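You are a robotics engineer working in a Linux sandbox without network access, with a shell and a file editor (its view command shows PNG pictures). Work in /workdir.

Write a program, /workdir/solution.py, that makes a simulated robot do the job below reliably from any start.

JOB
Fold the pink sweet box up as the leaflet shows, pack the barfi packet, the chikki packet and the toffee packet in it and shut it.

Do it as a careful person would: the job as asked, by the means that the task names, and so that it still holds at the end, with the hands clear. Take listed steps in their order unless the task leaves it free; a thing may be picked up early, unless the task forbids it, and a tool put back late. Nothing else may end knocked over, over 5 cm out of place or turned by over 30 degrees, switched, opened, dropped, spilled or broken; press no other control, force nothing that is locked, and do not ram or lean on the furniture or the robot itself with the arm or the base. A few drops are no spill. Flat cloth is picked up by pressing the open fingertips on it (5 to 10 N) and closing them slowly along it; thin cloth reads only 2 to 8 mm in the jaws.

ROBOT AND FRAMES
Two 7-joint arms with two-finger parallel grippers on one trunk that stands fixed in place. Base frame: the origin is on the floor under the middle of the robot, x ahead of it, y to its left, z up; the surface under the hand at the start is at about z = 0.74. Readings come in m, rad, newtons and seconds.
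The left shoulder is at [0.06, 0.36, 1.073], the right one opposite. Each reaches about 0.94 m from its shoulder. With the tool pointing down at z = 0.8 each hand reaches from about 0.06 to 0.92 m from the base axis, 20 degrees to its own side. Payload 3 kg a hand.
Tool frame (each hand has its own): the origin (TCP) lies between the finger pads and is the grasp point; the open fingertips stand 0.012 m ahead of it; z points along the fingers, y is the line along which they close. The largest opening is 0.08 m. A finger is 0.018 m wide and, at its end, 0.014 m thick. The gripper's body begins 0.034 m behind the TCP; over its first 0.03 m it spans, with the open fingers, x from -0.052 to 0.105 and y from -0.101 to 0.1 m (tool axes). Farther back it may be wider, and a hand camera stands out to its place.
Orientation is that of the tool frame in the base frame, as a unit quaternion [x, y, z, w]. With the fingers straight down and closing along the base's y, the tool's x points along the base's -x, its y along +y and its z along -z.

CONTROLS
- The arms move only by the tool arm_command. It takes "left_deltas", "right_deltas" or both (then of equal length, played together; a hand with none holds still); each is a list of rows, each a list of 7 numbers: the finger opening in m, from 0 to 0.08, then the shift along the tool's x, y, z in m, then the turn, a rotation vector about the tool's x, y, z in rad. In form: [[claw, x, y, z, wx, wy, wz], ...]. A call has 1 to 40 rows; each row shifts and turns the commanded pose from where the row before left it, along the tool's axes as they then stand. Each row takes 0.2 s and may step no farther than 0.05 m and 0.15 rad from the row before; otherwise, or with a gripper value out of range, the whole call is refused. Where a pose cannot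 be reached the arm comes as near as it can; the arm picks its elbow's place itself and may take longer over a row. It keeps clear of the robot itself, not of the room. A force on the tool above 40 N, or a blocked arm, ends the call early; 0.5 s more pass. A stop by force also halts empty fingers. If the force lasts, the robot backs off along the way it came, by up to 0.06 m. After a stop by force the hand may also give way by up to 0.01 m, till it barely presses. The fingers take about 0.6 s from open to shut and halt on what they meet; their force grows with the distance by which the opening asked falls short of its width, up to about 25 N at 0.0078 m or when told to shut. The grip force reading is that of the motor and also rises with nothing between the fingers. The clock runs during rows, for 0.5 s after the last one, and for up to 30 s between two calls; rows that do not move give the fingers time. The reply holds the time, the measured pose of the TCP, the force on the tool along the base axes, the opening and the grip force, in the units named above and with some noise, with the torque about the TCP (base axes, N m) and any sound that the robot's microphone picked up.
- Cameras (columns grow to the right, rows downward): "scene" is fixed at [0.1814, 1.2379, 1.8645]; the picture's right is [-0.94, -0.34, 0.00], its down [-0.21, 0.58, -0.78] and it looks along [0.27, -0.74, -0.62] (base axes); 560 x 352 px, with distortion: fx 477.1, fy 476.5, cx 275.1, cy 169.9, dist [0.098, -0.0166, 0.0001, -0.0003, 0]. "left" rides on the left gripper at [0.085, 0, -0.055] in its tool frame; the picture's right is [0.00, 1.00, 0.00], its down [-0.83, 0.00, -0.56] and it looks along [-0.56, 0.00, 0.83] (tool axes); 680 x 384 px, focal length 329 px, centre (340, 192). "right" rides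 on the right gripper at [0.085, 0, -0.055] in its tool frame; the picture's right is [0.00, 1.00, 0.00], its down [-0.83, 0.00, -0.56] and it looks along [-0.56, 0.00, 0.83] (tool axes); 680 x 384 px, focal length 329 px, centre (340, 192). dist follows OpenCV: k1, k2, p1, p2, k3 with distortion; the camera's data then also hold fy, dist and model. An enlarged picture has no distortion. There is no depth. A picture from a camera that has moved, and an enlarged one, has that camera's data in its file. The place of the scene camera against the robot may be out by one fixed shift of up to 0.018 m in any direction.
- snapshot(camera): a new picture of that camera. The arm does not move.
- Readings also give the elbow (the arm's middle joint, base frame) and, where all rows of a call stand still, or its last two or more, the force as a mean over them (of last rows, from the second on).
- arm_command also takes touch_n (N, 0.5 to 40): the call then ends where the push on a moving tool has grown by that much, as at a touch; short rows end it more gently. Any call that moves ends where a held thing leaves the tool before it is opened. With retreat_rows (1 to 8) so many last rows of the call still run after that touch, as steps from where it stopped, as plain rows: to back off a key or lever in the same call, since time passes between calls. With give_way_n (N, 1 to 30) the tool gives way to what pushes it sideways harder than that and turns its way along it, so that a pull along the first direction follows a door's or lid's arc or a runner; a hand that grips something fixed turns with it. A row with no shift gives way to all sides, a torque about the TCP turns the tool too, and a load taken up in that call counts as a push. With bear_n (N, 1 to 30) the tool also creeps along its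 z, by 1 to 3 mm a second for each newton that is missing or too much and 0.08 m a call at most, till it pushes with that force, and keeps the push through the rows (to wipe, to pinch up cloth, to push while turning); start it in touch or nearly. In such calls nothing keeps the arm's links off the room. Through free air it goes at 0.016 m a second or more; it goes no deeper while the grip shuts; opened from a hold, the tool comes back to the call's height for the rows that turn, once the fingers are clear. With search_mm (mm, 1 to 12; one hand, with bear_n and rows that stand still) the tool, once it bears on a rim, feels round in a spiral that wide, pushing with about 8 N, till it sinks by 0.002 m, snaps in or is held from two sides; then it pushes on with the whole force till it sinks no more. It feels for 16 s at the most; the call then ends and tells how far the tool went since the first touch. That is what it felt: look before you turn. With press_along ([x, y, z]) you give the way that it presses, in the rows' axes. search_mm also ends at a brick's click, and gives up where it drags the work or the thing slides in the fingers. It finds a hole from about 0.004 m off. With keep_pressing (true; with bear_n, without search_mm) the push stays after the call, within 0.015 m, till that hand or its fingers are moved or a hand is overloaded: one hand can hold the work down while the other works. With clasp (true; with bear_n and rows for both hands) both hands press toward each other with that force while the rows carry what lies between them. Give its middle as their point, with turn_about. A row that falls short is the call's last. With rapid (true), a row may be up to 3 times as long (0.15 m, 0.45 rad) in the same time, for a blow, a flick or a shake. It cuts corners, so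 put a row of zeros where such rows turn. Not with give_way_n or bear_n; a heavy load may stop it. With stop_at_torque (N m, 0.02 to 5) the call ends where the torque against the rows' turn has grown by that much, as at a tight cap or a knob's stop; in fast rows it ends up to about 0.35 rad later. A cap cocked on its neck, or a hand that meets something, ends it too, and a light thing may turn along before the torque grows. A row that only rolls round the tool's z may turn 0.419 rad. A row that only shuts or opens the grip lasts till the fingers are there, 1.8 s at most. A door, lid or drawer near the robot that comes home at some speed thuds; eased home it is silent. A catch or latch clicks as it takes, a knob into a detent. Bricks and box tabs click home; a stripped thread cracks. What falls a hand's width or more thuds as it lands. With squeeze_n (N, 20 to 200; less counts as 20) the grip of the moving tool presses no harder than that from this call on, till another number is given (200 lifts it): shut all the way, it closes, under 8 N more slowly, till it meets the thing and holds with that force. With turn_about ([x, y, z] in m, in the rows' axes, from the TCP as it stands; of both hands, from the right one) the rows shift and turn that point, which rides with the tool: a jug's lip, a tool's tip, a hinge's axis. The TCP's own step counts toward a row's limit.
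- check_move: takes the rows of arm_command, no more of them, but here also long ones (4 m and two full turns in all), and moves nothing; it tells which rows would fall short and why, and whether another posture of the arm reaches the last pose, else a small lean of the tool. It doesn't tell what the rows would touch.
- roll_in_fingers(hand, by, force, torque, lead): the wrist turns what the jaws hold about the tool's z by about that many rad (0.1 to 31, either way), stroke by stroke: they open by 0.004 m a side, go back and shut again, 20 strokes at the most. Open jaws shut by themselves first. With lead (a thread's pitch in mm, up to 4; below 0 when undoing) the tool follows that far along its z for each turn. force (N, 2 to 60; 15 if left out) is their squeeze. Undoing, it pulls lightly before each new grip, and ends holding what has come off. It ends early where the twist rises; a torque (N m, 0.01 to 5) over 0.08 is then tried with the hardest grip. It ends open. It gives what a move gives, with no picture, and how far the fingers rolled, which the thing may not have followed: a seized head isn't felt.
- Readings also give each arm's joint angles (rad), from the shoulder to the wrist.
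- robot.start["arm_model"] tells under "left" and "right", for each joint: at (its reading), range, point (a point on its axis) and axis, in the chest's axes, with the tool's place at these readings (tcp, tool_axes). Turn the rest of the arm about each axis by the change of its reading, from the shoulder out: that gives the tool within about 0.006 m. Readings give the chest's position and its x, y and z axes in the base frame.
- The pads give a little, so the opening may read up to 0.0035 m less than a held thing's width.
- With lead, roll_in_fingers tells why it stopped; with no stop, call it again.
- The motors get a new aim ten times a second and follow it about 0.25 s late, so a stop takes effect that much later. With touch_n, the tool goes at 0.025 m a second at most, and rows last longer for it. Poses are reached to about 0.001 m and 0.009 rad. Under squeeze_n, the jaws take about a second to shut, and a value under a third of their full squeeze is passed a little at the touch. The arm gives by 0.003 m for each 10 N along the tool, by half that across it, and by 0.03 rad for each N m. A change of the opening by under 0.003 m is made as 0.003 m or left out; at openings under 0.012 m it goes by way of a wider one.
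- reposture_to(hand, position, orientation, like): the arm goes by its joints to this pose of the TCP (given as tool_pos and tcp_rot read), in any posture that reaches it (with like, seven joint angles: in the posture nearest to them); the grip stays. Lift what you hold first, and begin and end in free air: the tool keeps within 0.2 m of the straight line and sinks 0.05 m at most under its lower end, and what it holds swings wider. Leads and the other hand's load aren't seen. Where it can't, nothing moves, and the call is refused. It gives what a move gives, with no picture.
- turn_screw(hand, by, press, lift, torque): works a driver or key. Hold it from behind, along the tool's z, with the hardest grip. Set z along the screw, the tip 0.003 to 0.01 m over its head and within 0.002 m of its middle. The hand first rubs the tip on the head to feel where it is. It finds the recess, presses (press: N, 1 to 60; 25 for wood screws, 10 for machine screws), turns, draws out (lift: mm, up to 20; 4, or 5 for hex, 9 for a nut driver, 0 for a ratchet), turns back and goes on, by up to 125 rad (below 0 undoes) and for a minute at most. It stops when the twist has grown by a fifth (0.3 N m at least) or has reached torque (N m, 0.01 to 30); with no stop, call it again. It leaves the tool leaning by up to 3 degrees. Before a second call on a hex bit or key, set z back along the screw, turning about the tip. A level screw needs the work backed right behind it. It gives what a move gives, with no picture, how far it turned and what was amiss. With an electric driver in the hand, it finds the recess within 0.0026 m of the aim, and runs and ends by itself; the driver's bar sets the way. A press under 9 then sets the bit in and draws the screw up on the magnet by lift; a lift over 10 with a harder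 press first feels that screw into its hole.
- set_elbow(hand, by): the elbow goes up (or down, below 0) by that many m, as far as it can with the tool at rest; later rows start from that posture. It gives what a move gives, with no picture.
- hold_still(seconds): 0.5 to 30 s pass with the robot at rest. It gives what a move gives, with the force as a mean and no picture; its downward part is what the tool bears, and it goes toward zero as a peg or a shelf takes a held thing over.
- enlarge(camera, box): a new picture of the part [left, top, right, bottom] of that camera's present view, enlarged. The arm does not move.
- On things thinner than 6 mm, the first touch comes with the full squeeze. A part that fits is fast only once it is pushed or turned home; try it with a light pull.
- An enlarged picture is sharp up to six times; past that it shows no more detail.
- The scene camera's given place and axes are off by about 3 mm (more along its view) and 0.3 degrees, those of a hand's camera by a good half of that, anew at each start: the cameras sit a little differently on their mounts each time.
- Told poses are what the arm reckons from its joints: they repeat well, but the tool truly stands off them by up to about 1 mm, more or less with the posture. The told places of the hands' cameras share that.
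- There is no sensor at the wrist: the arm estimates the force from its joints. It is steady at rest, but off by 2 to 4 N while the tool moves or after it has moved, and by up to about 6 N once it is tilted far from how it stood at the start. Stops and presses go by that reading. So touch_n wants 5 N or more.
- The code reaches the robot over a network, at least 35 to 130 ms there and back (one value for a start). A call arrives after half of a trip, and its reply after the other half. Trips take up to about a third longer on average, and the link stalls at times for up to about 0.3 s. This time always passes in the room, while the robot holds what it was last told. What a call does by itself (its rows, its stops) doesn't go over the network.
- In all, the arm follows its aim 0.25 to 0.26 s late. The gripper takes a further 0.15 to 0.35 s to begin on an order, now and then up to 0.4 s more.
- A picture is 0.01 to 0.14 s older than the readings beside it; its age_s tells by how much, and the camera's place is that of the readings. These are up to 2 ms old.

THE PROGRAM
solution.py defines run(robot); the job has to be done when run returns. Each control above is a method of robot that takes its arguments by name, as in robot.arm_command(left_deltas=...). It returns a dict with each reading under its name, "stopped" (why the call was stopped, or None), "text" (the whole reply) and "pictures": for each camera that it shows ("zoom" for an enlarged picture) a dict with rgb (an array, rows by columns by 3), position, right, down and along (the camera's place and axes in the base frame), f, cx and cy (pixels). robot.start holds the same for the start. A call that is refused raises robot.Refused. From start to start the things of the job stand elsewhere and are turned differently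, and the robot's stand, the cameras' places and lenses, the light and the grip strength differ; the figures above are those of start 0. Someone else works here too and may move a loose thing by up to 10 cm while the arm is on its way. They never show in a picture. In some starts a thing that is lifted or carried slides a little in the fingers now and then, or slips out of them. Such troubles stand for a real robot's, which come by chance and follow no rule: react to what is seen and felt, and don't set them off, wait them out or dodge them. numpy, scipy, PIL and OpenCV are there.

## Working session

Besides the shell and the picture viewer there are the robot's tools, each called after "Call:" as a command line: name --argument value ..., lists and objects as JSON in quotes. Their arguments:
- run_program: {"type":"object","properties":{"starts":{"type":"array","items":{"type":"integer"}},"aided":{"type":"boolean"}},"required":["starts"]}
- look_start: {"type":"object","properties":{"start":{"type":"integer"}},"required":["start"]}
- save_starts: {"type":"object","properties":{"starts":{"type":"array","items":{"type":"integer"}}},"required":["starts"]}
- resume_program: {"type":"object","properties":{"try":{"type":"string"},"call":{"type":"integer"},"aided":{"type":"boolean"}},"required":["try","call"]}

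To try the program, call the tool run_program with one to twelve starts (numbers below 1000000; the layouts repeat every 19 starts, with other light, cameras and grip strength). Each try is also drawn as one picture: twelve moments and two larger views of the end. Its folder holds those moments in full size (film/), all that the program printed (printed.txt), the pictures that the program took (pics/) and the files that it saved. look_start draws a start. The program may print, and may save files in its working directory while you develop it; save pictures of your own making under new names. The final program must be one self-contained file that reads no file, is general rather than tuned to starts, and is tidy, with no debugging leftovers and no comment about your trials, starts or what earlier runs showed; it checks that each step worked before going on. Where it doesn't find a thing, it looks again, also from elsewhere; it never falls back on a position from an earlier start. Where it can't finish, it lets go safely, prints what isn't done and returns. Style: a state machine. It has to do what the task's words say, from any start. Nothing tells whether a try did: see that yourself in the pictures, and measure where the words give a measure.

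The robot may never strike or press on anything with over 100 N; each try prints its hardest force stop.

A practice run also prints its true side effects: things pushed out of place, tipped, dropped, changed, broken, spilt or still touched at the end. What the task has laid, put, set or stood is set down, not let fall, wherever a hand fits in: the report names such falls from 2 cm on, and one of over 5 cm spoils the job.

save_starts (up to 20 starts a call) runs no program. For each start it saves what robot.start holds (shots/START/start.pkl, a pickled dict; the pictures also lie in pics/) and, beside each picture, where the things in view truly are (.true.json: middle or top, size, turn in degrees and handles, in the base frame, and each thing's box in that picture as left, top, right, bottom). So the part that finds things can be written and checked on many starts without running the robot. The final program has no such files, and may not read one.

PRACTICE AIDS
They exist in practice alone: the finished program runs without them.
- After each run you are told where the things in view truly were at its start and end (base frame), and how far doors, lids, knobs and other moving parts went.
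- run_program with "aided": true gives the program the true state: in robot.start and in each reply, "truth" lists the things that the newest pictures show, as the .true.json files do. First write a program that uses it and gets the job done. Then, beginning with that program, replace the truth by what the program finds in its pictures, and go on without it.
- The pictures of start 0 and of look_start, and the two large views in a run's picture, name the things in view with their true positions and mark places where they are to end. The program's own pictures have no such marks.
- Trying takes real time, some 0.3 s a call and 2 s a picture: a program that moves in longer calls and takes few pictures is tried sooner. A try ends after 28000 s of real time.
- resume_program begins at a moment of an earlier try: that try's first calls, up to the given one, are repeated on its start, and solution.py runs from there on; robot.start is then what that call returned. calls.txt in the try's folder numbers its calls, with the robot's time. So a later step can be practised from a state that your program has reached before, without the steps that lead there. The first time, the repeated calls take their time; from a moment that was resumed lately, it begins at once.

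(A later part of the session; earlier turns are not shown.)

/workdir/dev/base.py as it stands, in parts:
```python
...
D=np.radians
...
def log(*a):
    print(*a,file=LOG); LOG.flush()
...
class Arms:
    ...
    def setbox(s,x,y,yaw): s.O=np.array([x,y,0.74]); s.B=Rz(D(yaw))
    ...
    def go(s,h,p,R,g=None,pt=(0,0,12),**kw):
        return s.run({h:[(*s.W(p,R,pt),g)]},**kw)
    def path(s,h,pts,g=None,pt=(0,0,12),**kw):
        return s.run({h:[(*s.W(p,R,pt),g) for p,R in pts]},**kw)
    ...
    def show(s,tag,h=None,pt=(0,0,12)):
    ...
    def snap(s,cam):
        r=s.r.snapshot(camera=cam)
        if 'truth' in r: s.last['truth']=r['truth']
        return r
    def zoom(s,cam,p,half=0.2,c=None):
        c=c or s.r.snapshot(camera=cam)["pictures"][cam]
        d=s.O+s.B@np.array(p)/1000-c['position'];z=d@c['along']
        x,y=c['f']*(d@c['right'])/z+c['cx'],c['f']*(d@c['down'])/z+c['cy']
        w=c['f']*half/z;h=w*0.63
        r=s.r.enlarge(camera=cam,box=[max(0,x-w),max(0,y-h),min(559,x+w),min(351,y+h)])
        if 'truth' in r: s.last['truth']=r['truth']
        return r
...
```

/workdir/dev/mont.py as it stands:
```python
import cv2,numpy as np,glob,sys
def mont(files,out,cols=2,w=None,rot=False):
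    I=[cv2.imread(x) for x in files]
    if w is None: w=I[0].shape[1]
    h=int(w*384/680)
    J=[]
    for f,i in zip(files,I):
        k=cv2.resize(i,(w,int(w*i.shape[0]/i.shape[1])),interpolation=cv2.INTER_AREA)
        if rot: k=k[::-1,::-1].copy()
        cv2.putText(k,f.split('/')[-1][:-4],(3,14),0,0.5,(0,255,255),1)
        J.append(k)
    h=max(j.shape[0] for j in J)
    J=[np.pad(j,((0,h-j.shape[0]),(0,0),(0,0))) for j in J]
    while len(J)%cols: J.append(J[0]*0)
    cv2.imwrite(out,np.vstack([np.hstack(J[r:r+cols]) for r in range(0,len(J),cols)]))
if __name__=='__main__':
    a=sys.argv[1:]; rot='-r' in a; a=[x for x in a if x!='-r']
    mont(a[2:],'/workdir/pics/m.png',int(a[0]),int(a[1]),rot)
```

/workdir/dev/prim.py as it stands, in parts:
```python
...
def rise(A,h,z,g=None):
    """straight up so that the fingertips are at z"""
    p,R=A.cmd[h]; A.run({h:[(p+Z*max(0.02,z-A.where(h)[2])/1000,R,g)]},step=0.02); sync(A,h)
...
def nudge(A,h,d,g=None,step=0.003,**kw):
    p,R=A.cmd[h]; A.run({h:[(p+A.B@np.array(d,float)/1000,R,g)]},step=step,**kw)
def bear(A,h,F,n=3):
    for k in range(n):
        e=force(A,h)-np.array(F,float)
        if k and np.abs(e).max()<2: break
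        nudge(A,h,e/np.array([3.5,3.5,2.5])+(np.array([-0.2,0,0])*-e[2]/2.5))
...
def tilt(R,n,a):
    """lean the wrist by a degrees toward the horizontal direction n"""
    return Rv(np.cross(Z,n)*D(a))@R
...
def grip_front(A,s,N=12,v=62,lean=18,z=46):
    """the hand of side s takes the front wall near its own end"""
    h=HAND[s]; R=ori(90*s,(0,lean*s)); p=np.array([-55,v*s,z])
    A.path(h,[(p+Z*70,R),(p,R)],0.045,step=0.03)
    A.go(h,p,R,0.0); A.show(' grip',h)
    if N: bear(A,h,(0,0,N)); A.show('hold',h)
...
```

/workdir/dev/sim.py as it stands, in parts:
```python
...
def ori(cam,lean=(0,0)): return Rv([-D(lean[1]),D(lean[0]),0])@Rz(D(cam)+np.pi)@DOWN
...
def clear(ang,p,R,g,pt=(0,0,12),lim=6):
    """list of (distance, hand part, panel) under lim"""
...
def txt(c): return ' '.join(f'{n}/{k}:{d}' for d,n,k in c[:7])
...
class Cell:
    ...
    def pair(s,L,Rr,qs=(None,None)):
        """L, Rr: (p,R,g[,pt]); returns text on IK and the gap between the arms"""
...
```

```bash
cd /workdir; cat > dev/q1.py <<'E'
import sys; sys.path.insert(0,'dev')
from sim import *
ang=dict(F=90,B=89.6,L=-66,T=71,lw=91,rw=88,lfe=90,rfe=90,lbe=90,rbe=90,lo=90,ro=90,lt=90,rt=90,li=90,ri=90)
for u in (-5,0,8):
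  for lean in (4,6,8,10):
    for z in (32,35,38):
        print(u,lean,z,txt(clear(ang,(u,-25,z),ori(90,(-lean,0)),66,lim=5)))
C=Cell(0.585,0.15,0)
print(C.pair(None,((0,-25,35),ori(90,(-8,0)),66)))
print(C.pair(None,((0,25,35),ori(-90,(-8,0)),66)))
E
python dev/q1.py; python -c "
import json
for t in json.load(open('shots/0/pics/000_scene.true.json')): 
    if 'packet' in t['name'] or 'board' in t['name']: print(t)
" 2>&1 | cut -c1-300; ls shots/0/pics
```

```text
-5 4 32 shank2-/F:-8.5 shank-/F:-4.9 body/L:-3.6 tip-/F:0.2 shank2+/B:1.2 body/F:1.5 shank2+/L:1.8
-5 4 35 shank2-/F:-9.5 shank-/F:-5.0 body/L:-2.0 tip-/F:0.1 shank2+/B:1.3 shank2+/L:1.6 body/F:4.5
-5 4 38 shank2-/F:-10.3 shank-/F:-4.8 tip-/F:0.0 body/L:0.2 shank2+/B:1.3 shank2+/L:1.4
-5 6 32 shank2-/F:-10.1 shank-/F:-4.8 body/L:-1.5 tip-/F:-0.4 body/F:-0.1 shank2+/B:2.3 shank2+/L:3.0
-5 6 35 shank2-/F:-9.7 shank-/F:-5.4 tip-/F:-0.4 body/L:1.5 shank2+/B:2.3 shank2+/L:2.7 body/F:2.9
-5 6 38 shank2-/F:-8.7 shank-/F:-5.5 tip-/F:-0.2 shank2+/B:2.4 shank2+/L:2.4 body/L:4.0
-5 8 32 shank2-/F:-9.1 shank-/F:-6.1 body/F:-1.6 tip-/F:-0.5 body/L:2.3 shank2+/B:3.7 shank2+/L:4.1
-5 8 35 shank2-/F:-8.7 shank-/F:-5.9 tip-/F:-0.6 body/F:1.3 shank2+/B:3.7 shank2+/L:3.7
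-5 8 38 shank2-/F:-9.7 shank-/F:-5.0 tip-/F:-0.7 shank2+/B:3.8 shank2+/L:3.8 body/F:4.3
-5 10 32 shank2-/F:-9.3 shank-/F:-5.3 body/F:-3.1 tip-/F:-1.0 shank2+/B:4.8
-5 10 35 shank2-/F:-9.7 shank-/F:-5.1 tip-/F:-1.2 body/F:-0.1 shank2+/B:4.9 shank2+/L:4.9
-5 10 38 shank2-/F:-9.5 shank-/F:-6.1 tip-/F:-0.7 body/F:2.8
0 4 32 shank2-/F:-8.7 body/L:-5.3 shank2+/B:-3.4 shank2+/L:-3.2 shank-/F:-0.2 body/F:1.1 shank+/B:3.3
0 4 35 shank2-/F:-8.8 body/L:-3.7 shank2+/B:-3.7 shank2+/L:-3.4 shank-/F:-0.2 shank+/B:3.4 body/F:4.1
0 4 38 shank2-/F:-8.9 shank2+/B:-3.6 shank2+/L:-3.6 body/L:-1.4 shank-/F:-0.1 shank+/B:3.5 shank+/L:4.9
0 6 32 shank2-/F:-10.0 body/L:-3.0 shank2+/B:-2.3 shank2+/L:-2.0 shank-/F:-0.8 body/F:-0.6 shank+/B:4.2
0 6 35 shank2-/F:-9.1 shank2+/B:-2.3 shank2+/L:-2.3 shank-/F:-0.9 body/L:-0.2 body/F:2.4 shank+/B:4.1
0 6 38 shank2-/F:-8.7 shank2+/B:-1.9 shank2+/L:-1.9 shank-/F:-1.0 body/L:2.0 shank+/B:4.2 tip-/F:4.7
0 8 32 shank2-/F:-8.4 body/F:-2.3 shank-/F:-1.7 shank2+/B:-1.3 shank2+/L:-0.8 body/L:0.3 tip-/F:4.2
0 8 35 shank2-/F:-9.4 shank-/F:-1.3 shank2+/B:-1.2 shank2+/L:-1.2 body/F:0.6 body/L:3.3 tip-/F:4.3
0 8 38 shank2-/F:-10.4 shank-/F:-1.4 shank2+/B:0.1 shank2+/L:0.1 body/F:3.6 tip-/F:4.2
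0 10 32 shank2-/F:-10.2 body/F:-4.0 shank-/F:-2.0 shank2+/B:-0.1 shank2+/L:0.3 tip-/F:3.9 body/L:4.1
0 10 35 shank2-/F:-9.7 shank-/F:-2.1 body/F:-1.0 shank2+/B:-0.1 shank2+/L:-0.1 tip-/F:3.8
0 10 38 shank2-/F:-8.7 shank-/F:-2.3 body/F:1.9 shank2+/B:2.2 shank2+/L:2.2 tip-/F:3.8
8 4 32 shank2+/B:-10.3 shank2+/L:-10.3 body/L:-8.6 shank+/B:-4.4 tip+/B:-1.4 shank2-/F:-1.3 body/F:0.6
8 4 35 shank2+/L:-7.6 shank2+/B:-7.5 body/L:-5.6 shank+/B:-4.3 tip+/B:-1.3 shank2-/F:-1.1 body/F:3.6
8 4 38 shank2+/L:-5.8 shank2+/B:-4.5 shank+/B:-4.2 body/L:-3.9 tip+/B:-1.5 shank2-/F:-0.9 shank+/L:1.7
8 6 32 shank2+/B:-8.7 shank2+/L:-8.7 body/L:-5.2 shank+/B:-3.6 shank2-/F:-2.5 body/F:-1.5 tip+/B:-1.3
8 6 35 shank2+/L:-6.4 shank2+/B:-5.7 body/L:-3.5 shank+/B:-3.5 shank2-/F:-2.6 tip+/B:-1.2 body/F:1.5
8 6 38 shank2+/L:-4.0 shank+/B:-3.3 shank2+/B:-2.7 shank2-/F:-2.3 tip+/B:-1.1 body/L:-0.5 shank+/L:-0.1
8 8 32 shank2+/B:-6.9 shank2+/L:-6.9 body/F:-3.4 shank2-/F:-3.4 shank+/B:-2.7 body/L:-1.8 tip+/B:-0.9
8 8 35 shank2+/L:-5.0 shank2+/B:-4.0 shank2-/F:-3.6 shank+/B:-2.8 tip+/B:-1.2 body/F:-0.5 body/L:0.1
8 8 38 shank2-/F:-3.7 shank+/B:-2.6 shank2+/L:-2.1 shank+/L:-1.6 shank2+/B:-1.0 tip+/B:-1.0 body/F:2.5
8 10 32 body/F:-5.4 shank2+/B:-5.1 shank2+/L:-5.1 shank2-/F:-4.9 shank+/B:-1.6 tip+/B:-0.7 body/L:1.1
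8 10 35 shank2-/F:-4.3 shank2+/L:-3.1 body/F:-2.4 shank2+/B:-2.2 shank+/B:-1.9 tip+/B:-0.5 shank+/L:0.1
8 10 38 shank2-/F:-4.5 shank+/B:-1.9 tip+/B:-1.0 shank2+/L:-0.8 shank+/L:-0.6 body/F:0.5 shank2+/B:0.8
r:err0 s623 j7=12 low128 
r:err0 s649 j2=44 low128 
Traceback (most recent call last):
  File "<string>", line 4, in <module>
    if 'packet' in t['name'] or 'board' in t['name']: print(t)
                   ~^^^^^^^^
TypeError: string indices must be integers, not 'str'
000_left.json
000_left.png
000_left.true.json
000_right.json
000_right.png
000_right.true.json
000_scene.json
000_scene.png
000_scene.true.json
```

```bash
cd /workdir; cat >> dev/prim.py <<'E'
def thing(A,name):
    for t in A.last['truth']:
        if t['name'].startswith(name): return t
def tshow(A,name):
    t=thing(A,name)
    log('   ',name,t and (np.round(A.B.T@(np.array(t['centre'])-A.O)*1000),t['yaw'],t['tilt']))
def pack(A,name,width,off,pitch,z,lean=7,u=1):
    h='right'; A.snap(h); t=thing(A,name); c=A.B.T@(np.array(t['centre'])-A.O)*1000
    az=(t['yaw']-np.degrees(np.arctan2(A.B[1,0],A.B[0,0]))-45)%180+45; d=np.array([np.cos(D(az)),np.sin(D(az)),0])
    R=tilt(ori(az),-d,pitch); p=c-d*off; p[2]=c[2]-2+9*np.sin(D(pitch))*0.3
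    A.path(h,[(p+Z*120,R),(p+Z*30,R)],(width+20)/1000); A.last=A.r.hold_still(seconds=0.5); A.show(' over',h)
    A.go(h,p,R,step=0.01); A.go(h,p,R,0.0,squeeze_n=20); A.show(' grip',h)
    A.go(h,p+Z*110,R,step=0.02); A.last=A.r.hold_still(seconds=0.5); A.snap(h); A.show(' lift',h); tshow(A,name)
    R=ori(90,(-lean,0)); q=np.array([u,-off,z])
    A.path(h,[((u-30,-150,150),R),(q-R[:,2]*100,R)],step=0.03); A.snap(h); A.show(' above',h); tshow(A,name)
    A.go(h,q-R[:,2]*12,R,step=0.012); A.show(' near',h)
    A.go(h,q,R,step=0.003,touch_n=6); A.snap(h); A.show(' down',h); tshow(A,name)
    g=A.last[h+'_gripper_width']+0.006
    nudge(A,h,(0,0,0),g=g); A.last=A.r.hold_still(seconds=0.5); A.snap(h); A.show(' open',h); tshow(A,name)
    A.go(h,q-R[:,2]*110,R,step=0.02); A.snap(h); A.show(' up',h); tshow(A,name)
    A.go(h,(-50,-250,250),ori(180))
E
cat > dev/p1.py <<'E'
def run(robot):
    A=Arms(robot); A.setbox(0.5835,0.1495,0); A.grip['left']=0.04; A.grip['right']=0.03
    pack(A,'barfi',54,40,16,37)
    pack(A,'chikki',46,0,0,36)
    pack(A,'toffee',50,0,0,43)
    A.go('left',(0,400,280),ori(120)); A.zoom('scene',(20,0,70),0.25); A.show('end','right')
E
cat dev/base.py dev/prim.py dev/p1.py > solution.py
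```

```text
(no output)
```

Call:
resume_program --try "034_start0" --call 271 --aided true

```text
start 0: the program ran to its end; ended at 551 s after 60 calls; force stops 0; side effects: barfi packet was let fall 2 cm into its place; picture: runs/035_start0/film.png
truly, at the start (base frame, m): pink sweet box middle [0.569, 0.142, 0.741], turned -101.0 degrees; barfi packet middle [0.665, -0.184, 0.758], turned 156.0 degrees; pink sweet box inside top [0.573, 0.141, 0.743], turned -101.0 degrees; chikki packet middle [0.631, -0.262, 0.758], turned 156.0 degrees; toffee packet middle [0.596, -0.34, 0.758], turned 156.0 degrees; pink sweet box back wall middle [0.657, 0.125, 0.741], turned to -0.0 degrees (shut 90.0, open 0.0); pink sweet box left back ear middle [0.677, 0.237, 0.741], turned to 0.0 degrees (shut 90.0, open 0.0); pink sweet box left outer wall middle [0.593, 0.269, 0.741], turned to -0.0 degrees (shut 90.0, open 0.0); pink sweet box lid middle [0.744, 0.109, 0.741], turned to -0.0 degrees (shut 90.0, open 0.0); pink sweet box left lid wing middle [0.763, 0.215, 0.741], turned to 0.0 degrees (shut 90.0, open 0.0); pink sweet box left wall top middle [0.6, 0.307, 0.741], turned to 0.0 degrees (shut 90.0, open 0.0); pink sweet box front wall middle [0.481, 0.158, 0.741], turned to 0.0 degrees (shut 90.0, open 0.0); pink sweet box right back ear middle [0.635, 0.014, 0.741], turned to 0.0 degrees (shut 90.0, open 0.0); pink sweet box left front ear middle [0.504, 0.27, 0.741], turned to -0.0 degrees (shut 90.0, open 0.0); pink sweet box left inner wall middle [0.607, 0.344, 0.741], turned to 0.0 degrees (shut 90.0, open 0.0); pink sweet box right outer wall middle [0.545, 0.015, 0.741], turned to -0.0 degrees (shut 90.0, open 0.0)
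truly, at the end (base frame, m): pink sweet box middle [0.577, 0.148, 0.741], turned -92.0 degrees; barfi packet middle [0.584, 0.146, 0.751], turned 88.0 degrees; pink sweet box inside top [0.581, 0.148, 0.743], turned -92.0 degrees; chikki packet middle [0.584, 0.15, 0.767], turned 90.0 degrees; toffee packet middle [0.584, 0.149, 0.783], turned 90.0 degrees; pink sweet box right wall top middle [0.574, 0.058, 0.813], turned to 81.6 degrees (shut 90.0, open 0.0); pink sweet box right lid wing middle [0.665, 0.063, 0.859], turned to 88.1 degrees (shut 90.0, open 0.0); pink sweet box right outer wall middle [0.574, 0.055, 0.777], turned to 89.7 degrees (shut 90.0, open 0.0); pink sweet box right front ear middle [0.544, 0.059, 0.776], turned to 89.5 degrees (shut 90.0, open 0.0); pink sweet box right inner wall middle [0.574, 0.062, 0.779], turned to 97.8 degrees (shut 90.0, open 0.0); pink sweet box right back ear middle [0.605, 0.057, 0.776], turned to 89.5 degrees (shut 90.0, open 0.0); sweets board middle [0.63, -0.262, 0.745], turned 156.0 degrees; pink sweet box tuck flap middle [0.723, 0.144, 0.89], turned to 70.6 degrees (shut 90.0, open 0.0); pink sweet box lid middle [0.679, 0.145, 0.835], turned to -63.6 degrees (shut 90.0, open 0.0); pink sweet box front wall middle [0.522, 0.15, 0.777], turned to 89.2 degrees (shut 90.0, open 0.0); pink sweet box back wall middle [0.631, 0.146, 0.777], turned to 89.2 degrees (shut 90.0, open 0.0)
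truly, parts that move: pink sweet box back wall turns from 90 (shut) to 0 (open) degrees: -0 at the start, -0 to 91.1 on the way, 89.2 at the end; pink sweet box left back ear turns from 90 (shut) to 0 (open) degrees: 0 at the start, 0 to 89.5 on the way, 89.5 at the end; pink sweet box left outer wall turns from 90 (shut) to 0 (open) degrees: -0 at the start, -0 to 89.6 on the way, 89.6 at the end; pink sweet box lid turns from 90 (shut) to 0 (open) degrees: -0 at the start, -107 to 4.1 on the way, -63.6 at the end; pink sweet box left lid wing turns from 90 (shut) to 0 (open) degrees: 0 at the start, 0 to 91.2 on the way, 91 at the end; pink sweet box left wall top turns from 90 (shut) to 0 (open) degrees: 0 at the start, 0 to 89.2 on the way, 89.2 at the end; pink sweet box front wall turns from 90 (shut) to 0 (open) degrees: 0 at the start, 0 to 91.1 on the way, 89.2 at the end; pink sweet box right back ear turns from 90 (shut) to 0 (open) degrees: 0 at the start, 0 to 89.5 on the way, 89.5 at the end
```

```bash
cd /workdir; d=$(ls -d runs/*|tail -1); cat $d/log.txt | sed -E 's/ (l|r)(fe|be|o|t|i)=[-0-9.]+//g'; ls $d/pics/*.png; python dev/mont.py 3 440 $(ls $d/pics/*.png | head -12)
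```

```text
 over t=480.2 r [ 117.9 -350.1   47.1] F[0.7 1.7 1.8] g74.2 e[0 0 1] E[ 34 -26 122] lw=91.1 rw=88.1 box[-1 -1  1] 0 0
 grip t=482.9 r [ 117.2 -349.9   17. ] F[1.5 0.3 1.5] g52.7 e[0 0 0] E[ 34 -26 120] lw=91.1 rw=88.1 box[-1 -1  1] 0 0
 lift t=485.7 r [ 117.7 -349.9  126.4] F[ 0.9  1.8 -0.4] g52.7 e[0 0 0] E[ 31 -27 126] L=-65.9 T=70.6 lw=91.1 rw=88.1 box[-1 -1  1] 0 0
    barfi (array([  81., -334.,  128.]), 156.0, 0)
 above t=489.2 r [-13.  -39.5 135.4] F[0.  0.3 0.3] g52.7 e[0 0 1] E[ 17 -12 126] B=89.6 F=90.1 L=-65.9 T=70.6 lw=91.1 rw=88.1 box[-1 -1  1] 0 0
    barfi (array([-12.,  -1., 125.]), 88.0, 18)
 near t=491.4 r [ -1.7 -40.6  47.6] F[0.9 0.6 2.6] g52.7 e[0 0 0] E[ 19 -10 121] B=89.6 F=89.9 L=-65.1 T=70.6 lw=91.1 rw=88.1 box[-2 -1  2] 0 0
  >> stopped in row 3 (right hand): the force on the tool changed by as much as was asked; the commanded pose now lies on the row's line, as far along as the tool got
 down t=492.7 r [ -1.3 -40.4  43.8] F[ 0.2 -0.5  0.7] g52.7 e[0 0 0] E[ 19 -10 121] B=89.6 F=89.8 L=-64.3 T=70.6 lw=91.1 rw=88.1 box[-4 -1  1] -1 0
    barfi (array([ 0., -1., 34.]), 88.0, 18)
 open t=495.0 r [ -1.2 -40.3  43.9] F[ 0.2 -0.8  1.4] g58.7 e[0 0 0] E[ 19 -10 121] B=89.2 F=89.2 L=-63.6 T=70.6 lw=91.0 rw=88.1 box[-7 -2  1] -2 0
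    barfi (array([ 0., -4., 11.]), 88.0, 0)
 up t=496.8 r [-13.1 -40.1 146.9] F[ 1.3  1.1 -0.4] g58.7 e[0 0 0] E[ 16 -11 126] B=89.2 F=89.2 L=-63.6 T=70.6 lw=91.0 rw=88.1 box[-7 -2  1] -2 0
    barfi (array([ 0., -4., 11.]), 88.0, 0)
 over t=504.4 r [  46.  -410.4   46.1] F[-0.5 -0.8  1.4] g65.8 e[0 0 0] E[ 27 -22 128] lw=91.0 rw=88.1 box[-7 -2  1] -2 0
 grip t=507.3 r [  46.3 -410.8   16.2] F[1.8 0.6 0.1] g44.7 e[0 0 0] E[ 28 -21 126] lw=91.0 box[-7 -2  1] -2 0
 lift t=510.2 r [  45.7 -411.3  125.9] F[0.4 0.2 0.2] g44.7 e[0 0 0] E[ 23 -24 132] B=89.2 F=89.2 L=-63.6 T=70.6 lw=91.0 rw=88.1 box[-7 -2  1] -2 0
    chikki (array([  46., -412.,  128.]), 156.0, 0)
 above t=514.1 r [-12.8   0.5 135.8] F[1.5 0.  1. ] g44.7 e[0 0 0] E[ 16  -9 123] B=89.2 F=89.2 L=-63.6 T=70.6 lw=91.0 rw=88.1 box[-7 -2  1] -2 0
    chikki (array([-13.,   1., 138.]), 91.0, 7)
 near t=516.3 r [-1.   1.2 48.7] F[-0.2  1.2  1.6] g44.7 e[0 0 0] E[ 18  -8 118] B=89.2 F=89.2 L=-63.6 T=70.6 lw=91.0 rw=88.1 box[-7 -2  1] -2 0
 down t=517.7 r [-0.4  0.4 36.8] F[-0.3  0.3  2.1] g44.7 e[0 0 0] E[ 19  -7 117] B=89.2 F=89.2 L=-63.6 T=70.6 lw=91.0 rw=88.1 box[-7 -2  1] -2 0
    chikki (array([-1.,  1., 39.]), 90.0, 7)
 open t=520.0 r [-0.3  0.2 36.6] F[-0.3  0.1  2.6] g50.8 e[0 0 0] E[ 19  -7 117] B=89.2 F=89.2 L=-63.6 T=70.6 lw=91.0 rw=88.1 box[-7 -2  1] -2 0
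    chikki (array([ 0.,  1., 27.]), 90.0, 0)
 up t=521.8 r [-13.8  -0.4 146. ] F[-0.1  0.   0.9] g50.8 e[0 0 0] E[ 16  -9 123] B=89.2 F=89.2 L=-63.6 lw=91.0 rw=88.1 box[-7 -2  1] -2 0
    chikki (array([ 0.,  1., 27.]), 90.0, 0)
 over t=528.9 r [  11.8 -488.1   45.6] F[-0.7  1.6  1. ] g69.8 e[0 0 0] E[ 26 -23 130] L=-63.6 T=70.6 lw=91.0 box[-7 -2  1] -2 0
 grip t=531.6 r [  11.8 -488.1   15.4] F[-0.1  1.8  2.5] g48.5 e[0 0 0] E[ 28 -23 128] L=-63.6 T=70.6 lw=91.0 box[-7 -2  1] -2 0
 lift t=534.5 r [  11.4 -488.3  125.2] F[-0.7  1.2 -1.2] g48.5 e[0 0 0] E[ 22 -26 134] B=89.2 F=89.2 L=-63.6 T=70.6 lw=91.0 rw=88.1 box[-7 -2  1] -2 0
    toffee (array([  12., -489.,  128.]), 156.0, 0)
 above t=538.7 r [-11.9   0.9 142.7] F[ 0.  -1.6 -0.4] g48.5 e[0 0 0] E[ 16  -9 123] B=89.2 F=89.2 L=-63.6 T=70.6 lw=91.0 rw=88.1 box[-7 -2  1] -2 0
    toffee (array([-12.,  -1., 145.]), 90.0, 7)
 near t=540.9 r [-1.4  0.7 55.6] F[0.5 0.7 1.8] g48.5 e[0 0 0] E[ 17  -7 118] B=89.2 F=89.2 L=-63.6 T=70.6 lw=91.0 rw=88.1 box[-7 -2  1] -2 0
 down t=542.3 r [ 0.1  0.3 44.1] F[ 0.1 -0.2  1. ] g48.5 e[0 0 0] E[ 18  -7 117] B=89.2 F=89.2 L=-63.6 lw=91.0 rw=88.1 box[-7 -2  1] -2 0
    toffee (array([ 0., -1., 47.]), 91.0, 7)
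 open t=544.6 r [ 0.1  0.2 44. ] F[ 0.3 -0.8  1.4] g54.5 e[0 0 0] E[ 18  -7 117] B=89.2 F=89.2 L=-63.6 lw=91.0 rw=88.1 box[-7 -2  1] -2 0
    toffee (array([ 0., -1., 43.]), 90.0, 0)
 up t=546.6 r [-13.6   0.4 152.8] F[0.3 1.8 0.2] g54.5 e[0 0 0] E[ 15  -9 123] B=89.2 F=89.2 L=-63.6 T=70.6 lw=91.0 rw=88.1 box[-7 -2  1] -2 0
    toffee (array([ 0., -1., 43.]), 90.0, 0)
end t=551.1 r [ -51.9 -249.7  249.9] F[-0.3  2.1 -0.2] g54.5 e[0 0 0] E[ 14 -29 138] B=89.2 F=89.2 L=-63.6 T=70.6 rw=88.1 box[-7 -2  1] -2 0
runs/035_start0/pics/325_right.png
runs/035_start0/pics/332_right.png
runs/035_start0/pics/334_right.png
runs/035_start0/pics/337_right.png
runs/035_start0/pics/340_right.png
runs/035_start0/pics/342_right.png
runs/035_start0/pics/345_right.png
runs/035_start0/pics/352_right.png
runs/035_start0/pics/354_right.png
runs/035_start0/pics/357_right.png
runs/035_start0/pics/360_right.png
runs/035_start0/pics/362_right.png
runs/035_start0/pics/364_right.png
runs/035_start0/pics/372_right.png
runs/035_start0/pics/374_right.png
runs/035_start0/pics/377_right.png
runs/035_start0/pics/380_right.png
runs/035_start0/pics/382_right.png
runs/035_start0/pics/385_scene.png
runs/035_start0/pics/386_zoom.png
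```

View /workdir/pics/m.png

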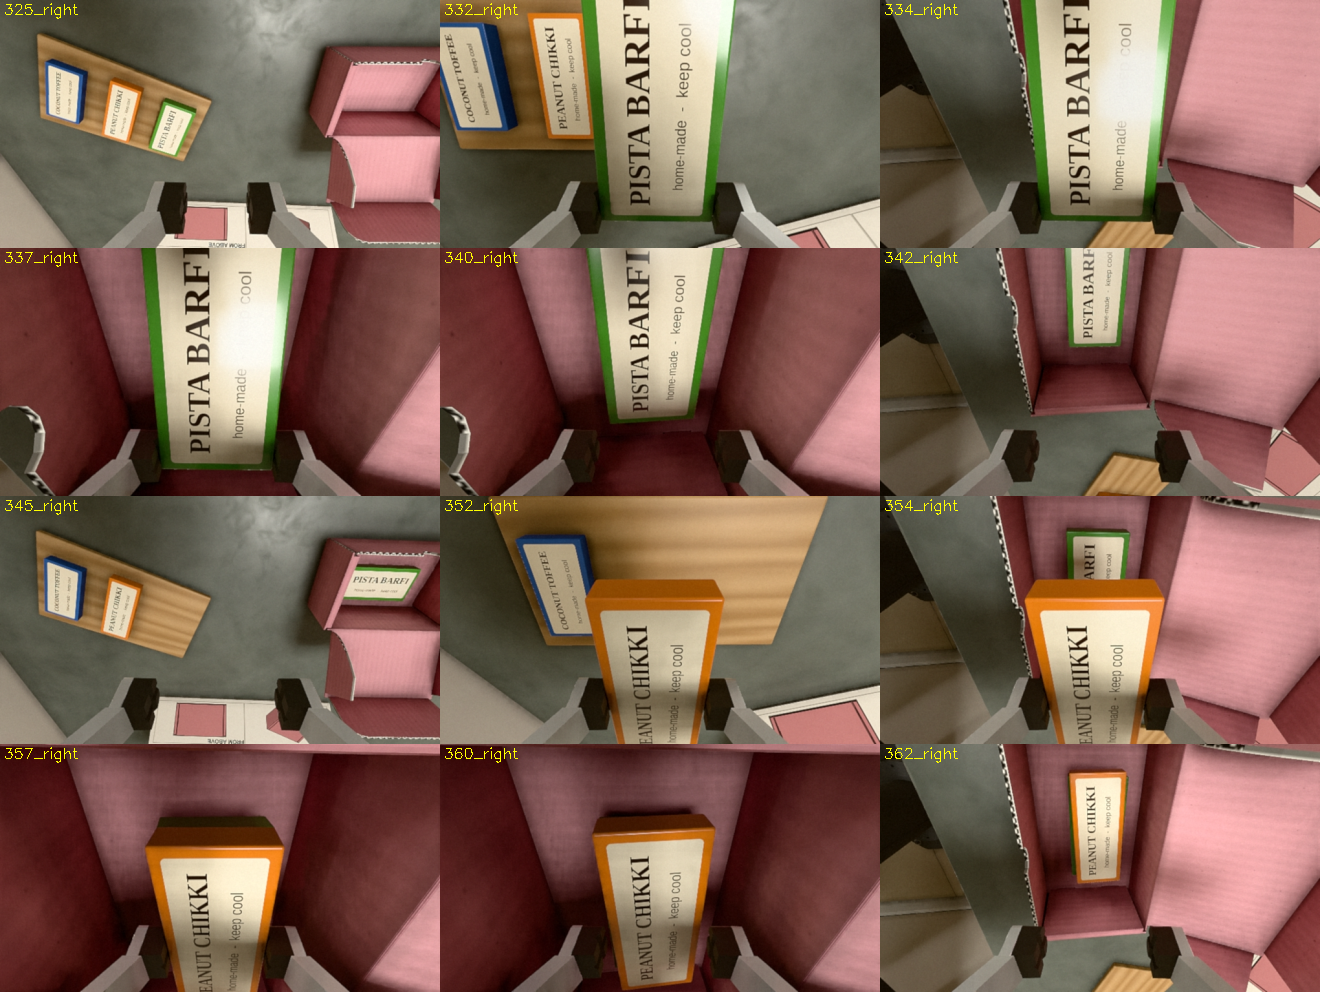

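```bash
cd /workdir; tail -5 runs/035_start0/calls.txt; cat > dev/q1.py <<'E'
import sys; sys.path.insert(0,'dev')
from sim import *
ang=dict(F=90,B=89.6,L=-66,T=71,lw=91,rw=88,lfe=90,rfe=90,lbe=90,rbe=90,lo=90,ro=90,lt=90,rt=90,li=90,ri=90)
def vpose(L,T,lam,e,g,v=30):
    a=D(L+T); C=np.array([54-104.7*np.sin(D(L)),72.4+104.7*np.cos(D(L))])
    P=C+e*np.array([-np.sin(a),np.cos(a)])+1.4*np.array([np.cos(a),np.sin(a)])
    j=np.array([np.cos(D(lam)),-np.sin(D(lam))])
    P=P+j*(g/2+13.5*np.clip((90-lam-L-T)/20,0,1))
    return (P[0],v,P[1]),ori(90,(lam,0))
def efor(L,T,lam,g):
    return (g-3)/np.sin(D(L+T+lam)) if L+lam<0 else (g-1.4/np.cos(D(L+lam))*(1+np.sin(D(T/2))*0+abs(np.cos(D(T+L+lam)))*0+0.8))*np.cos(D(L+lam))/np.sin(D(T))
C=Cell(0.56,0.15,0)
Rr=((-55,-33,46),ori(-90,(0,-8)),3)
for L,T,lam,e in ((-64,71,5,48),(-52,85,12,48),(-45,100,20,48),(-35,112,25,None),(-20,115,22,None),(0,115,18,None),(20,118,10,None),(40,120,-4,None),(52,120,-14,None),(60,115,-20,None)):
    e=e or efor(L,T,lam,50)
    p,R=vpose(L,T,lam,e,50); a=dict(ang,L=L,T=T)
    print(L,T,lam,round(e,1),np.round(p),txt(clear(a,p,R,50,pt=(0,0,12.6),lim=5)),'|',txt([c for c in clear(a,*Rr,lim=8) if c[2]!='F']) if L<1 else '',C.pair((p,R,50),Rr if L<1 else None))
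E
python dev/q1.py
```

```text
327 546.7 s snapshot
328 549.9 s arm_command
329 551.1 s arm_command
330 551.1 s snapshot
331 551.2 s enlarge
-64 71 5 48 [182.  30. 163.] tip-/T:-0.6 shank-/T:1.4 |  l:err0 s639 j2=59 low256 r:err0 s549 j2=59 low139 gap71(hand/hand)
-52 85 12 48 [149.  30. 170.] tip-/T:-0.3 | body2/rw:5.5 l:err0 s635 j2=61 low261 r:err0 s549 j2=59 low139 gap75(hand/hand)
-45 100 20 48 [123.  30. 163.] tip-/T:-1.3 | body2/rw:3.0 l:err0 s641 j2=59 low249 r:err0 s549 j2=59 low139 gap55(hand/hand)
-35 112 25 48.1 [ 90.  30. 160.] tip+/L:0.1 tip+/T:0.1 tip-/T:0.3 | body2/rw:2.7 l:err0 s629 j2=61 low240 r:err0 s549 j2=59 low139 gap40(hand/hand)
-20 115 22 52.4 [ 61.  30. 158.] tip+/L:-0.5 tip-/T:0.7 shank+/L:2.0 shank+/T:2.1 tip+/T:3.6 | body2/rw:2.1 body2/T:4.6 l:err0 s589 j2=68 low242 r:err0 s549 j2=59 low139 gap23(hand/arm)
0 115 18 49.7 [ 32.  30. 150.] tip+/L:0.3 tip-/T:0.6 | body2/T:-9.2 body2/rw:1.1 wrist/T:4.2 body/L:6.2 body2/L:6.3 l:err0 s545 j4=65 low237 r:err0 s549 j2=59 low139 gap9(hand/arm)
20 118 10 46.2 [ 11.  30. 133.] tip+/L:-0.3 tip-/T:0.6 |  l:err0 s492 j4=53 low225 
40 120 -4 43.8 [ -5.  30. 114.] tip+/L:0.1 tip-/T:0.6 |  l:err0 s425 j4=39 low207 
52 120 -14 42.6 [-12.  30. 101.] tip+/L:0.6 tip-/T:0.7 |  l:err0 s398 j4=34 low191 
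60 115 -20 39.5 [-18.  30.  94.] tip-/T:0.5 tip+/L:0.6 |  l:err0 s398 j4=34 low180 
```

```bash
cd /workdir; cat >> dev/prim.py <<'E'
def vpose(L,T,lam,g=50,e=None,v=30):
    if e is None: e=(g-3)/np.sin(D(L+T+lam)) if L+lam<0 else (g-2.5/np.cos(D(L+lam)))*np.cos(D(L+lam))/np.sin(D(T))
    a=D(L+T); C=np.array([54-104.7*np.sin(D(L)),72.4+104.7*np.cos(D(L))])
    P=C+min(e,49)*np.array([-np.sin(a),np.cos(a)])+1.4*np.array([np.cos(a),np.sin(a)])
    P=P+np.array([np.cos(D(lam)),-np.sin(D(lam))])*(g/2+13.5*np.clip((90-lam-L-T)/20,0,1))
    return np.array([P[0],v,P[1]]),ori(90,(lam,0))
def lpose(L,d,lam,g=50,v=30):
    P=np.array([54,72.4])+(104.7-d)*np.array([-np.sin(D(L)),np.cos(D(L))])+1.4*np.array([np.cos(D(L)),np.sin(D(L))])
    P=P-np.array([np.cos(D(lam)),-np.sin(D(lam))])*g/2
    return np.array([P[0],v,P[1]]),ori(90,(lam,0))
def shut(A):
    h='left'; pt=(0,0,12.6)
    p,R=vpose(-64,71,0,e=46); p=p+[10,0,0]
    A.path(h,[((150,150,260),R),(p+Z*60,R),(p,R)],0.05,pt=pt); A.snap(h); A.show(' behind',h)
    for W in ([(-64,71,0,50,46),(-52,85,10,50,47)],[(-45,100,18,50,47)],[(-35,112,25)],[(-28,115,24)]):
        A.path(h,[vpose(*w) for w in W],pt=pt,step=0.008); A.snap(h); A.show(f' v{W[-1][:2]}',h)
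    bear(A,'right',(0,0,0),n=1); nudge(A,'right',(0,0,0),g=0.03); rise(A,'right',95); A.path('right',[((-100,-60,100),ori(-90,(0,-8))),((-100,-200,180),ori(-90))]); A.show(' alone',h)
    A.go('right',(-30,-250,130),ori(-90,(0,-10)))
    for W in ([(-15,116,21),(0,117,18)],[(10,118,14),(20,119,10)],[(30,120,3),(40,120,-4)],[(46,121,-9),(52,121,-14)],[(56,119,-17),(60,115,-20)]):
        A.path(h,[vpose(*w) for w in W],pt=pt,step=0.008); A.snap('right'); A.show(f' v{W[-1][:2]}',h)
    for W in ([(62,30,-12),(66,22,-5)],[(72,18,0),(78,16,0)],[(84,15,0)],[(88,15,0)],[(90,15,0)],[(92,15,0)]):
        A.path(h,[lpose(*w) for w in W],pt=pt,step=0.005); A.snap('right'); A.show(f' l{W[-1][:2]}',h)
    A.last=A.r.hold_still(seconds=6); A.show(' dwell',h)
    for k in range(3):
        nudge(A,h,(0,0,6+10*k)); A.snap('right'); A.show(' up',h)
    rise(A,h,200); A.last=A.r.hold_still(seconds=5); A.snap('right'); A.show(' end',h)
E
cat > dev/p1.py <<'E'
def run(robot):
    A=Arms(robot); A.setbox(0.5775,0.148,-2); A.grip['left']=0.04; A.grip['right']=0.05
    A.go('right',(-65,-60,200),ori(-90,(0,-8)))
    grip_front(A,-1,v=33,lean=8)
    shut(A)
    A.go('left',(0,400,280),ori(120)); A.zoom('scene',(20,0,70),0.25); A.show('end','right')
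E
cat dev/base.py dev/prim.py dev/p1.py > solution.py
```

```text
(no output)
```

Call:
resume_program --try "035_start0" --call 329 --aided true

```text
start 0: the program ran to its end; ended at 614 s after 55 calls; force stops 0; side effects: barfi packet was let fall 2 cm into its place; picture: runs/036_start0/film.png
truly, at the start (base frame, m): pink sweet box middle [0.569, 0.142, 0.741], turned -101.0 degrees; barfi packet middle [0.665, -0.184, 0.758], turned 156.0 degrees; pink sweet box inside top [0.573, 0.141, 0.743], turned -101.0 degrees; chikki packet middle [0.631, -0.262, 0.758], turned 156.0 degrees; toffee packet middle [0.596, -0.34, 0.758], turned 156.0 degrees; pink sweet box back wall middle [0.657, 0.125, 0.741], turned to -0.0 degrees (shut 90.0, open 0.0); pink sweet box left back ear middle [0.677, 0.237, 0.741], turned to 0.0 degrees (shut 90.0, open 0.0); pink sweet box left outer wall middle [0.593, 0.269, 0.741], turned to -0.0 degrees (shut 90.0, open 0.0); pink sweet box lid middle [0.744, 0.109, 0.741], turned to -0.0 degrees (shut 90.0, open 0.0); pink sweet box left lid wing middle [0.763, 0.215, 0.741], turned to 0.0 degrees (shut 90.0, open 0.0); pink sweet box left wall top middle [0.6, 0.307, 0.741], turned to 0.0 degrees (shut 90.0, open 0.0); pink sweet box front wall middle [0.481, 0.158, 0.741], turned to 0.0 degrees (shut 90.0, open 0.0); pink sweet box right back ear middle [0.635, 0.014, 0.741], turned to 0.0 degrees (shut 90.0, open 0.0); pink sweet box left front ear middle [0.504, 0.27, 0.741], turned to -0.0 degrees (shut 90.0, open 0.0); pink sweet box left inner wall middle [0.607, 0.344, 0.741], turned to 0.0 degrees (shut 90.0, open 0.0); pink sweet box right outer wall middle [0.545, 0.015, 0.741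], turned to -0.0 degrees (shut 90.0, open 0.0)
truly, at the end (base frame, m): pink sweet box middle [0.563, 0.148, 0.741], turned -86.0 degrees; barfi packet middle [0.572, 0.147, 0.751], turned 93.0 degrees; chikki packet middle [0.571, 0.151, 0.767], turned 95.0 degrees; toffee packet middle [0.571, 0.15, 0.783], turned 95.0 degrees; pink sweet box right wall top middle [0.569, 0.058, 0.813], turned to 81.6 degrees (shut 90.0, open 0.0); pink sweet box right outer wall middle [0.569, 0.055, 0.777], turned to 89.7 degrees (shut 90.0, open 0.0); pink sweet box right inner wall middle [0.569, 0.062, 0.779], turned to 97.8 degrees (shut 90.0, open 0.0); sweets board middle [0.63, -0.262, 0.745], turned 156.0 degrees; pink sweet box lid middle [0.563, 0.148, 0.81], turned to 91.5 degrees (shut 90.0, open 0.0); pink sweet box front wall middle [0.508, 0.144, 0.777], turned to 89.3 degrees (shut 90.0, open 0.0); pink sweet box tuck flap middle [0.511, 0.144, 0.776], turned to 88.1 degrees (shut 90.0, open 0.0); pink sweet box back wall middle [0.616, 0.151, 0.777], turned to 91.0 degrees (shut 90.0, open 0.0); pink sweet box left lid wing middle [0.559, 0.229, 0.784], turned to 91.0 degrees (shut 90.0, open 0.0); pink sweet box left wall top middle [0.556, 0.238, 0.813], turned to 89.2 degrees (shut 90.0, open 0.0); pink sweet box left front ear middle [0.526, 0.236, 0.776], turned to 89.5 degrees (shut 90.0, open 0.0); pink sweet box left outer wall middle [0.556, 0.241, 0.777], turned to 89.6 degrees (shut 90.0, open 0.0)
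truly, parts that move: pink sweet box back wall turns from 90 (shut) to 0 (open) degrees: -0 at the start, -0 to 91.1 on the way, 91 at the end; pink sweet box left back ear turns from 90 (shut) to 0 (open) degrees: 0 at the start, 0 to 89.5 on the way, 89.5 at the end; pink sweet box left outer wall turns from 90 (shut) to 0 (open) degrees: -0 at the start, -0 to 89.6 on the way, 89.6 at the end; pink sweet box lid turns from 90 (shut) to 0 (open) degrees: -0 at the start, -65.9 to 91.5 on the way, 91.5 at the end; pink sweet box left lid wing turns from 90 (shut) to 0 (open) degrees: 0 at the start, 0 to 91.1 on the way, 91 at the end; pink sweet box left wall top turns from 90 (shut) to 0 (open) degrees: 0 at the start, 0 to 89.2 on the way, 89.2 at the end; pink sweet box front wall turns from 90 (shut) to 0 (open) degrees: 0 at the start, 0 to 90.1 on the way, 89.3 at the end; pink sweet box right back ear turns from 90 (shut) to 0 (open) degrees: 0 at the start, 0 to 0 on the way, 0 at the end
```

```bash
cd /workdir; d=$(ls -d runs/*|tail -1); cat $d/log.txt | sed -E 's/ (l|r)(fe|be|o|t|i)=[-0-9.]+//g'; python dev/mont.py 4 330 $(ls $d/pics/*.png | tail -20)
```

```text
 grip t=558.0 r [-54.5 -33.7  45.6] F[0.5 1.3 2.1] g3.0 e[0 0 0] E[ 20 -12 125] B=89.2 F=89.8 L=-63.5 rw=88.1 box[0 0 1] -2 0
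hold t=559.7 r [-54.3 -33.3  45.6] F[ 0.  -0.5 11. ] g3.0 e[0 0 0] E[ 20 -12 125] B=89.3 F=89.9 L=-63.5 rw=88.1 box[0 0 1] -2 0
 behind t=563.1 l [192.3  29.2 164.7] F[1.2 0.8 0.3] g50.0 e[0 0 0] E[ 34  34 124] B=89.3 F=90.0 L=-63.5 T=70.6 lw=91.0 box[0 0 1] -2 0
 v(-52, 85) t=565.7 l [149.4  30.5 169.5] F[ 0.6 -0.6  1.7] g49.8 e[0 0 0] E[ 33  34 125] B=89.9 F=90.0 L=-51.0 T=86.8 lw=91.0 rw=88.1 box[0 0 1] -2 0
 v(-45, 100) t=567.1 l [124.7  30.9 162.9] F[1.4 2.3 1.2] g49.8 e[0 0 0] E[ 34  34 124] B=90.2 F=90.0 L=-43.2 T=101.0 lw=91.0 rw=88.1 box[0 0 1] -2 0
 v(-35, 112) t=568.8 l [ 89.8  30.5 160.7] F[ 3.7 -0.2  3.1] g49.8 e[0 0 0] E[ 34  34 124] B=91.1 F=90.0 L=-28.2 T=110.9 lw=91.0 rw=88.1 box[0 0 1] -2 0
 v(-28, 115) t=569.8 l [ 76.5  30.7 159.3] F[2.5 0.1 2.4] g49.8 e[0 0 0] E[ 33  35 126] B=91.1 F=89.7 L=-28.7 T=114.6 lw=91.0 rw=88.1 box[0 0 1] -2 0
 alone t=575.1 l [ 76.3  31.2 158.2] F[-1.   2.3  1.6] g50.0 e[0 0 0] E[ 33  35 126] B=91.1 L=-30.7 T=115.9 lw=91.0 rw=88.1 box[ 2 -2  1] 1 0
 v(0, 117) t=578.4 l [ 32.2  31.6 147.9] F[ 2.  -0.3  1.7] g50.5 e[0 0 0] E[ 29  36 131] B=91.1 L=-2.9 T=117.9 lw=91.0 rw=88.1 box[ 2 -2  1] 1 0
 v(20, 119) t=579.8 l [  9.9  31.  131.8] F[2.4 0.4 2.9] g50.5 e[0 0 0] E[ 26  36 133] B=91.1 F=89.9 L=18.7 T=119.8 lw=91.0 rw=88.1 box[ 2 -2  1] 1 0
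 v(40, 120) t=581.3 l [ -6.3  31.4 112.9] F[0.4 0.4 1.8] g50.5 e[0 0 0] E[ 24  35 135] B=91.1 F=89.9 L=38.7 T=120.8 lw=91.0 rw=88.2 box[ 1 -2  1] 0 0
 v(52, 121) t=582.5 l [-12.2  31.2 100.4] F[-0.4  1.5  3.7] g50.5 e[0 0 0] E[ 23  34 135] B=91.1 F=89.9 L=50.3 T=121.8 lw=91.0 rw=88.5 box[ 1 -2  1] 0 0
 v(60, 115) t=583.5 l [-19.2  31.7  93.7] F[-0.   0.2  3.5] g50.8 e[0 0 0] E[ 23  32 135] B=91.1 F=89.9 L=57.7 T=117.1 lw=91.0 rw=88.6 box[ 0 -2  1] 0 0
 l(66, 22) t=585.4 l [-46.8  31.4 104.6] F[0.2 2.2 1.3] g50.0 e[0 0 0] E[ 22  34 136] B=91.1 F=89.7 L=60.3 T=107.8 lw=91.0 rw=88.7 box[-12  -1   1] 3 0
 l(78, 16) t=586.8 l [-58.7  31.5  91.4] F[3.2 0.3 1.1] g50.0 e[0 0 0] E[ 23  35 135] B=91.1 F=89.7 L=74.9 T=101.9 lw=91.0 rw=88.9 box[-14  -1   1] 4 0
 l(84, 15) t=587.8 l [-61.6  31.6  82.6] F[ 0.8 -0.5  0.9] g50.0 e[0 0 0] E[ 23  35 135] B=91.1 F=89.7 L=82.3 T=96.7 lw=91.0 rw=89.1 box[-14  -1   1] 4 0
 l(88, 15) t=588.9 l [-61.8  31.8  76.5] F[0.3 1.6 1.9] g49.8 e[0 0 0] E[ 24  34 135] B=91.0 F=89.4 L=87.0 T=92.6 lw=91.0 rw=89.1 box[-14  -1   1] 4 0
 l(90, 15) t=589.7 l [-61.9  31.6  73.8] F[-1.2  2.3  2.7] g49.8 e[0 0 0] E[ 24  34 135] B=91.0 F=89.3 L=89.4 T=90.3 lw=91.0 box[-14  -1   1] 4 0
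 l(92, 15) t=590.5 l [-62.   31.6  71.1] F[-0.   0.6  5.2] g49.5 e[0 0 0] E[ 24  34 135] B=91.0 F=89.3 L=91.5 T=88.1 lw=91.0 box[-14  -1   1] 4 0
 dwell t=597.2 l [-62.   31.6  71.1] F[0.1 0.4 5.1] g49.8 e[0 0 0] E[ 24  34 135] B=91.0 F=89.3 L=91.5 T=88.1 lw=91.0 box[-14  -1   1] 4 0
 up t=598.9 l [-62.1  31.9  76.2] F[1.1 0.6 0.1] g50.0 e[0 0 0] E[ 23  34 135] B=91.0 F=89.3 L=91.5 T=88.1 lw=91.0 box[-14  -1   1] 4 0
 up t=600.7 l [-62.   31.2  92.1] F[-0.   0.5 -0.1] g50.0 e[0 0 0] E[ 22  34 136] B=91.0 F=89.3 L=91.5 T=88.1 lw=91.0 box[-14  -1   1] 4 0
 up t=603.2 l [-62.   31.2 119.1] F[ 0.1  2.2 -0.4] g50.0 e[0 0 0] E[ 20  34 137] B=91.0 F=89.3 L=91.5 T=88.1 lw=91.0 box[-14  -1   1] 4 0
 end t=610.4 l [-62.6  30.8 199.8] F[ 1.1  0.5 -0.3] g50.0 e[0 0 0] E[ 14  33 139] B=91.0 F=89.3 L=91.5 T=88.1 lw=91.0 box[-14  -1   1] 4 0
end t=613.8 r [ -28.9 -250.3  130. ] F[0.2 1.4 0. ] g30.0 e[0 0 0] E[ 18 -24 135] B=91.0 F=89.3 L=91.5 T=88.1 lw=91.0 box[-14  -1   1] 4 0
```

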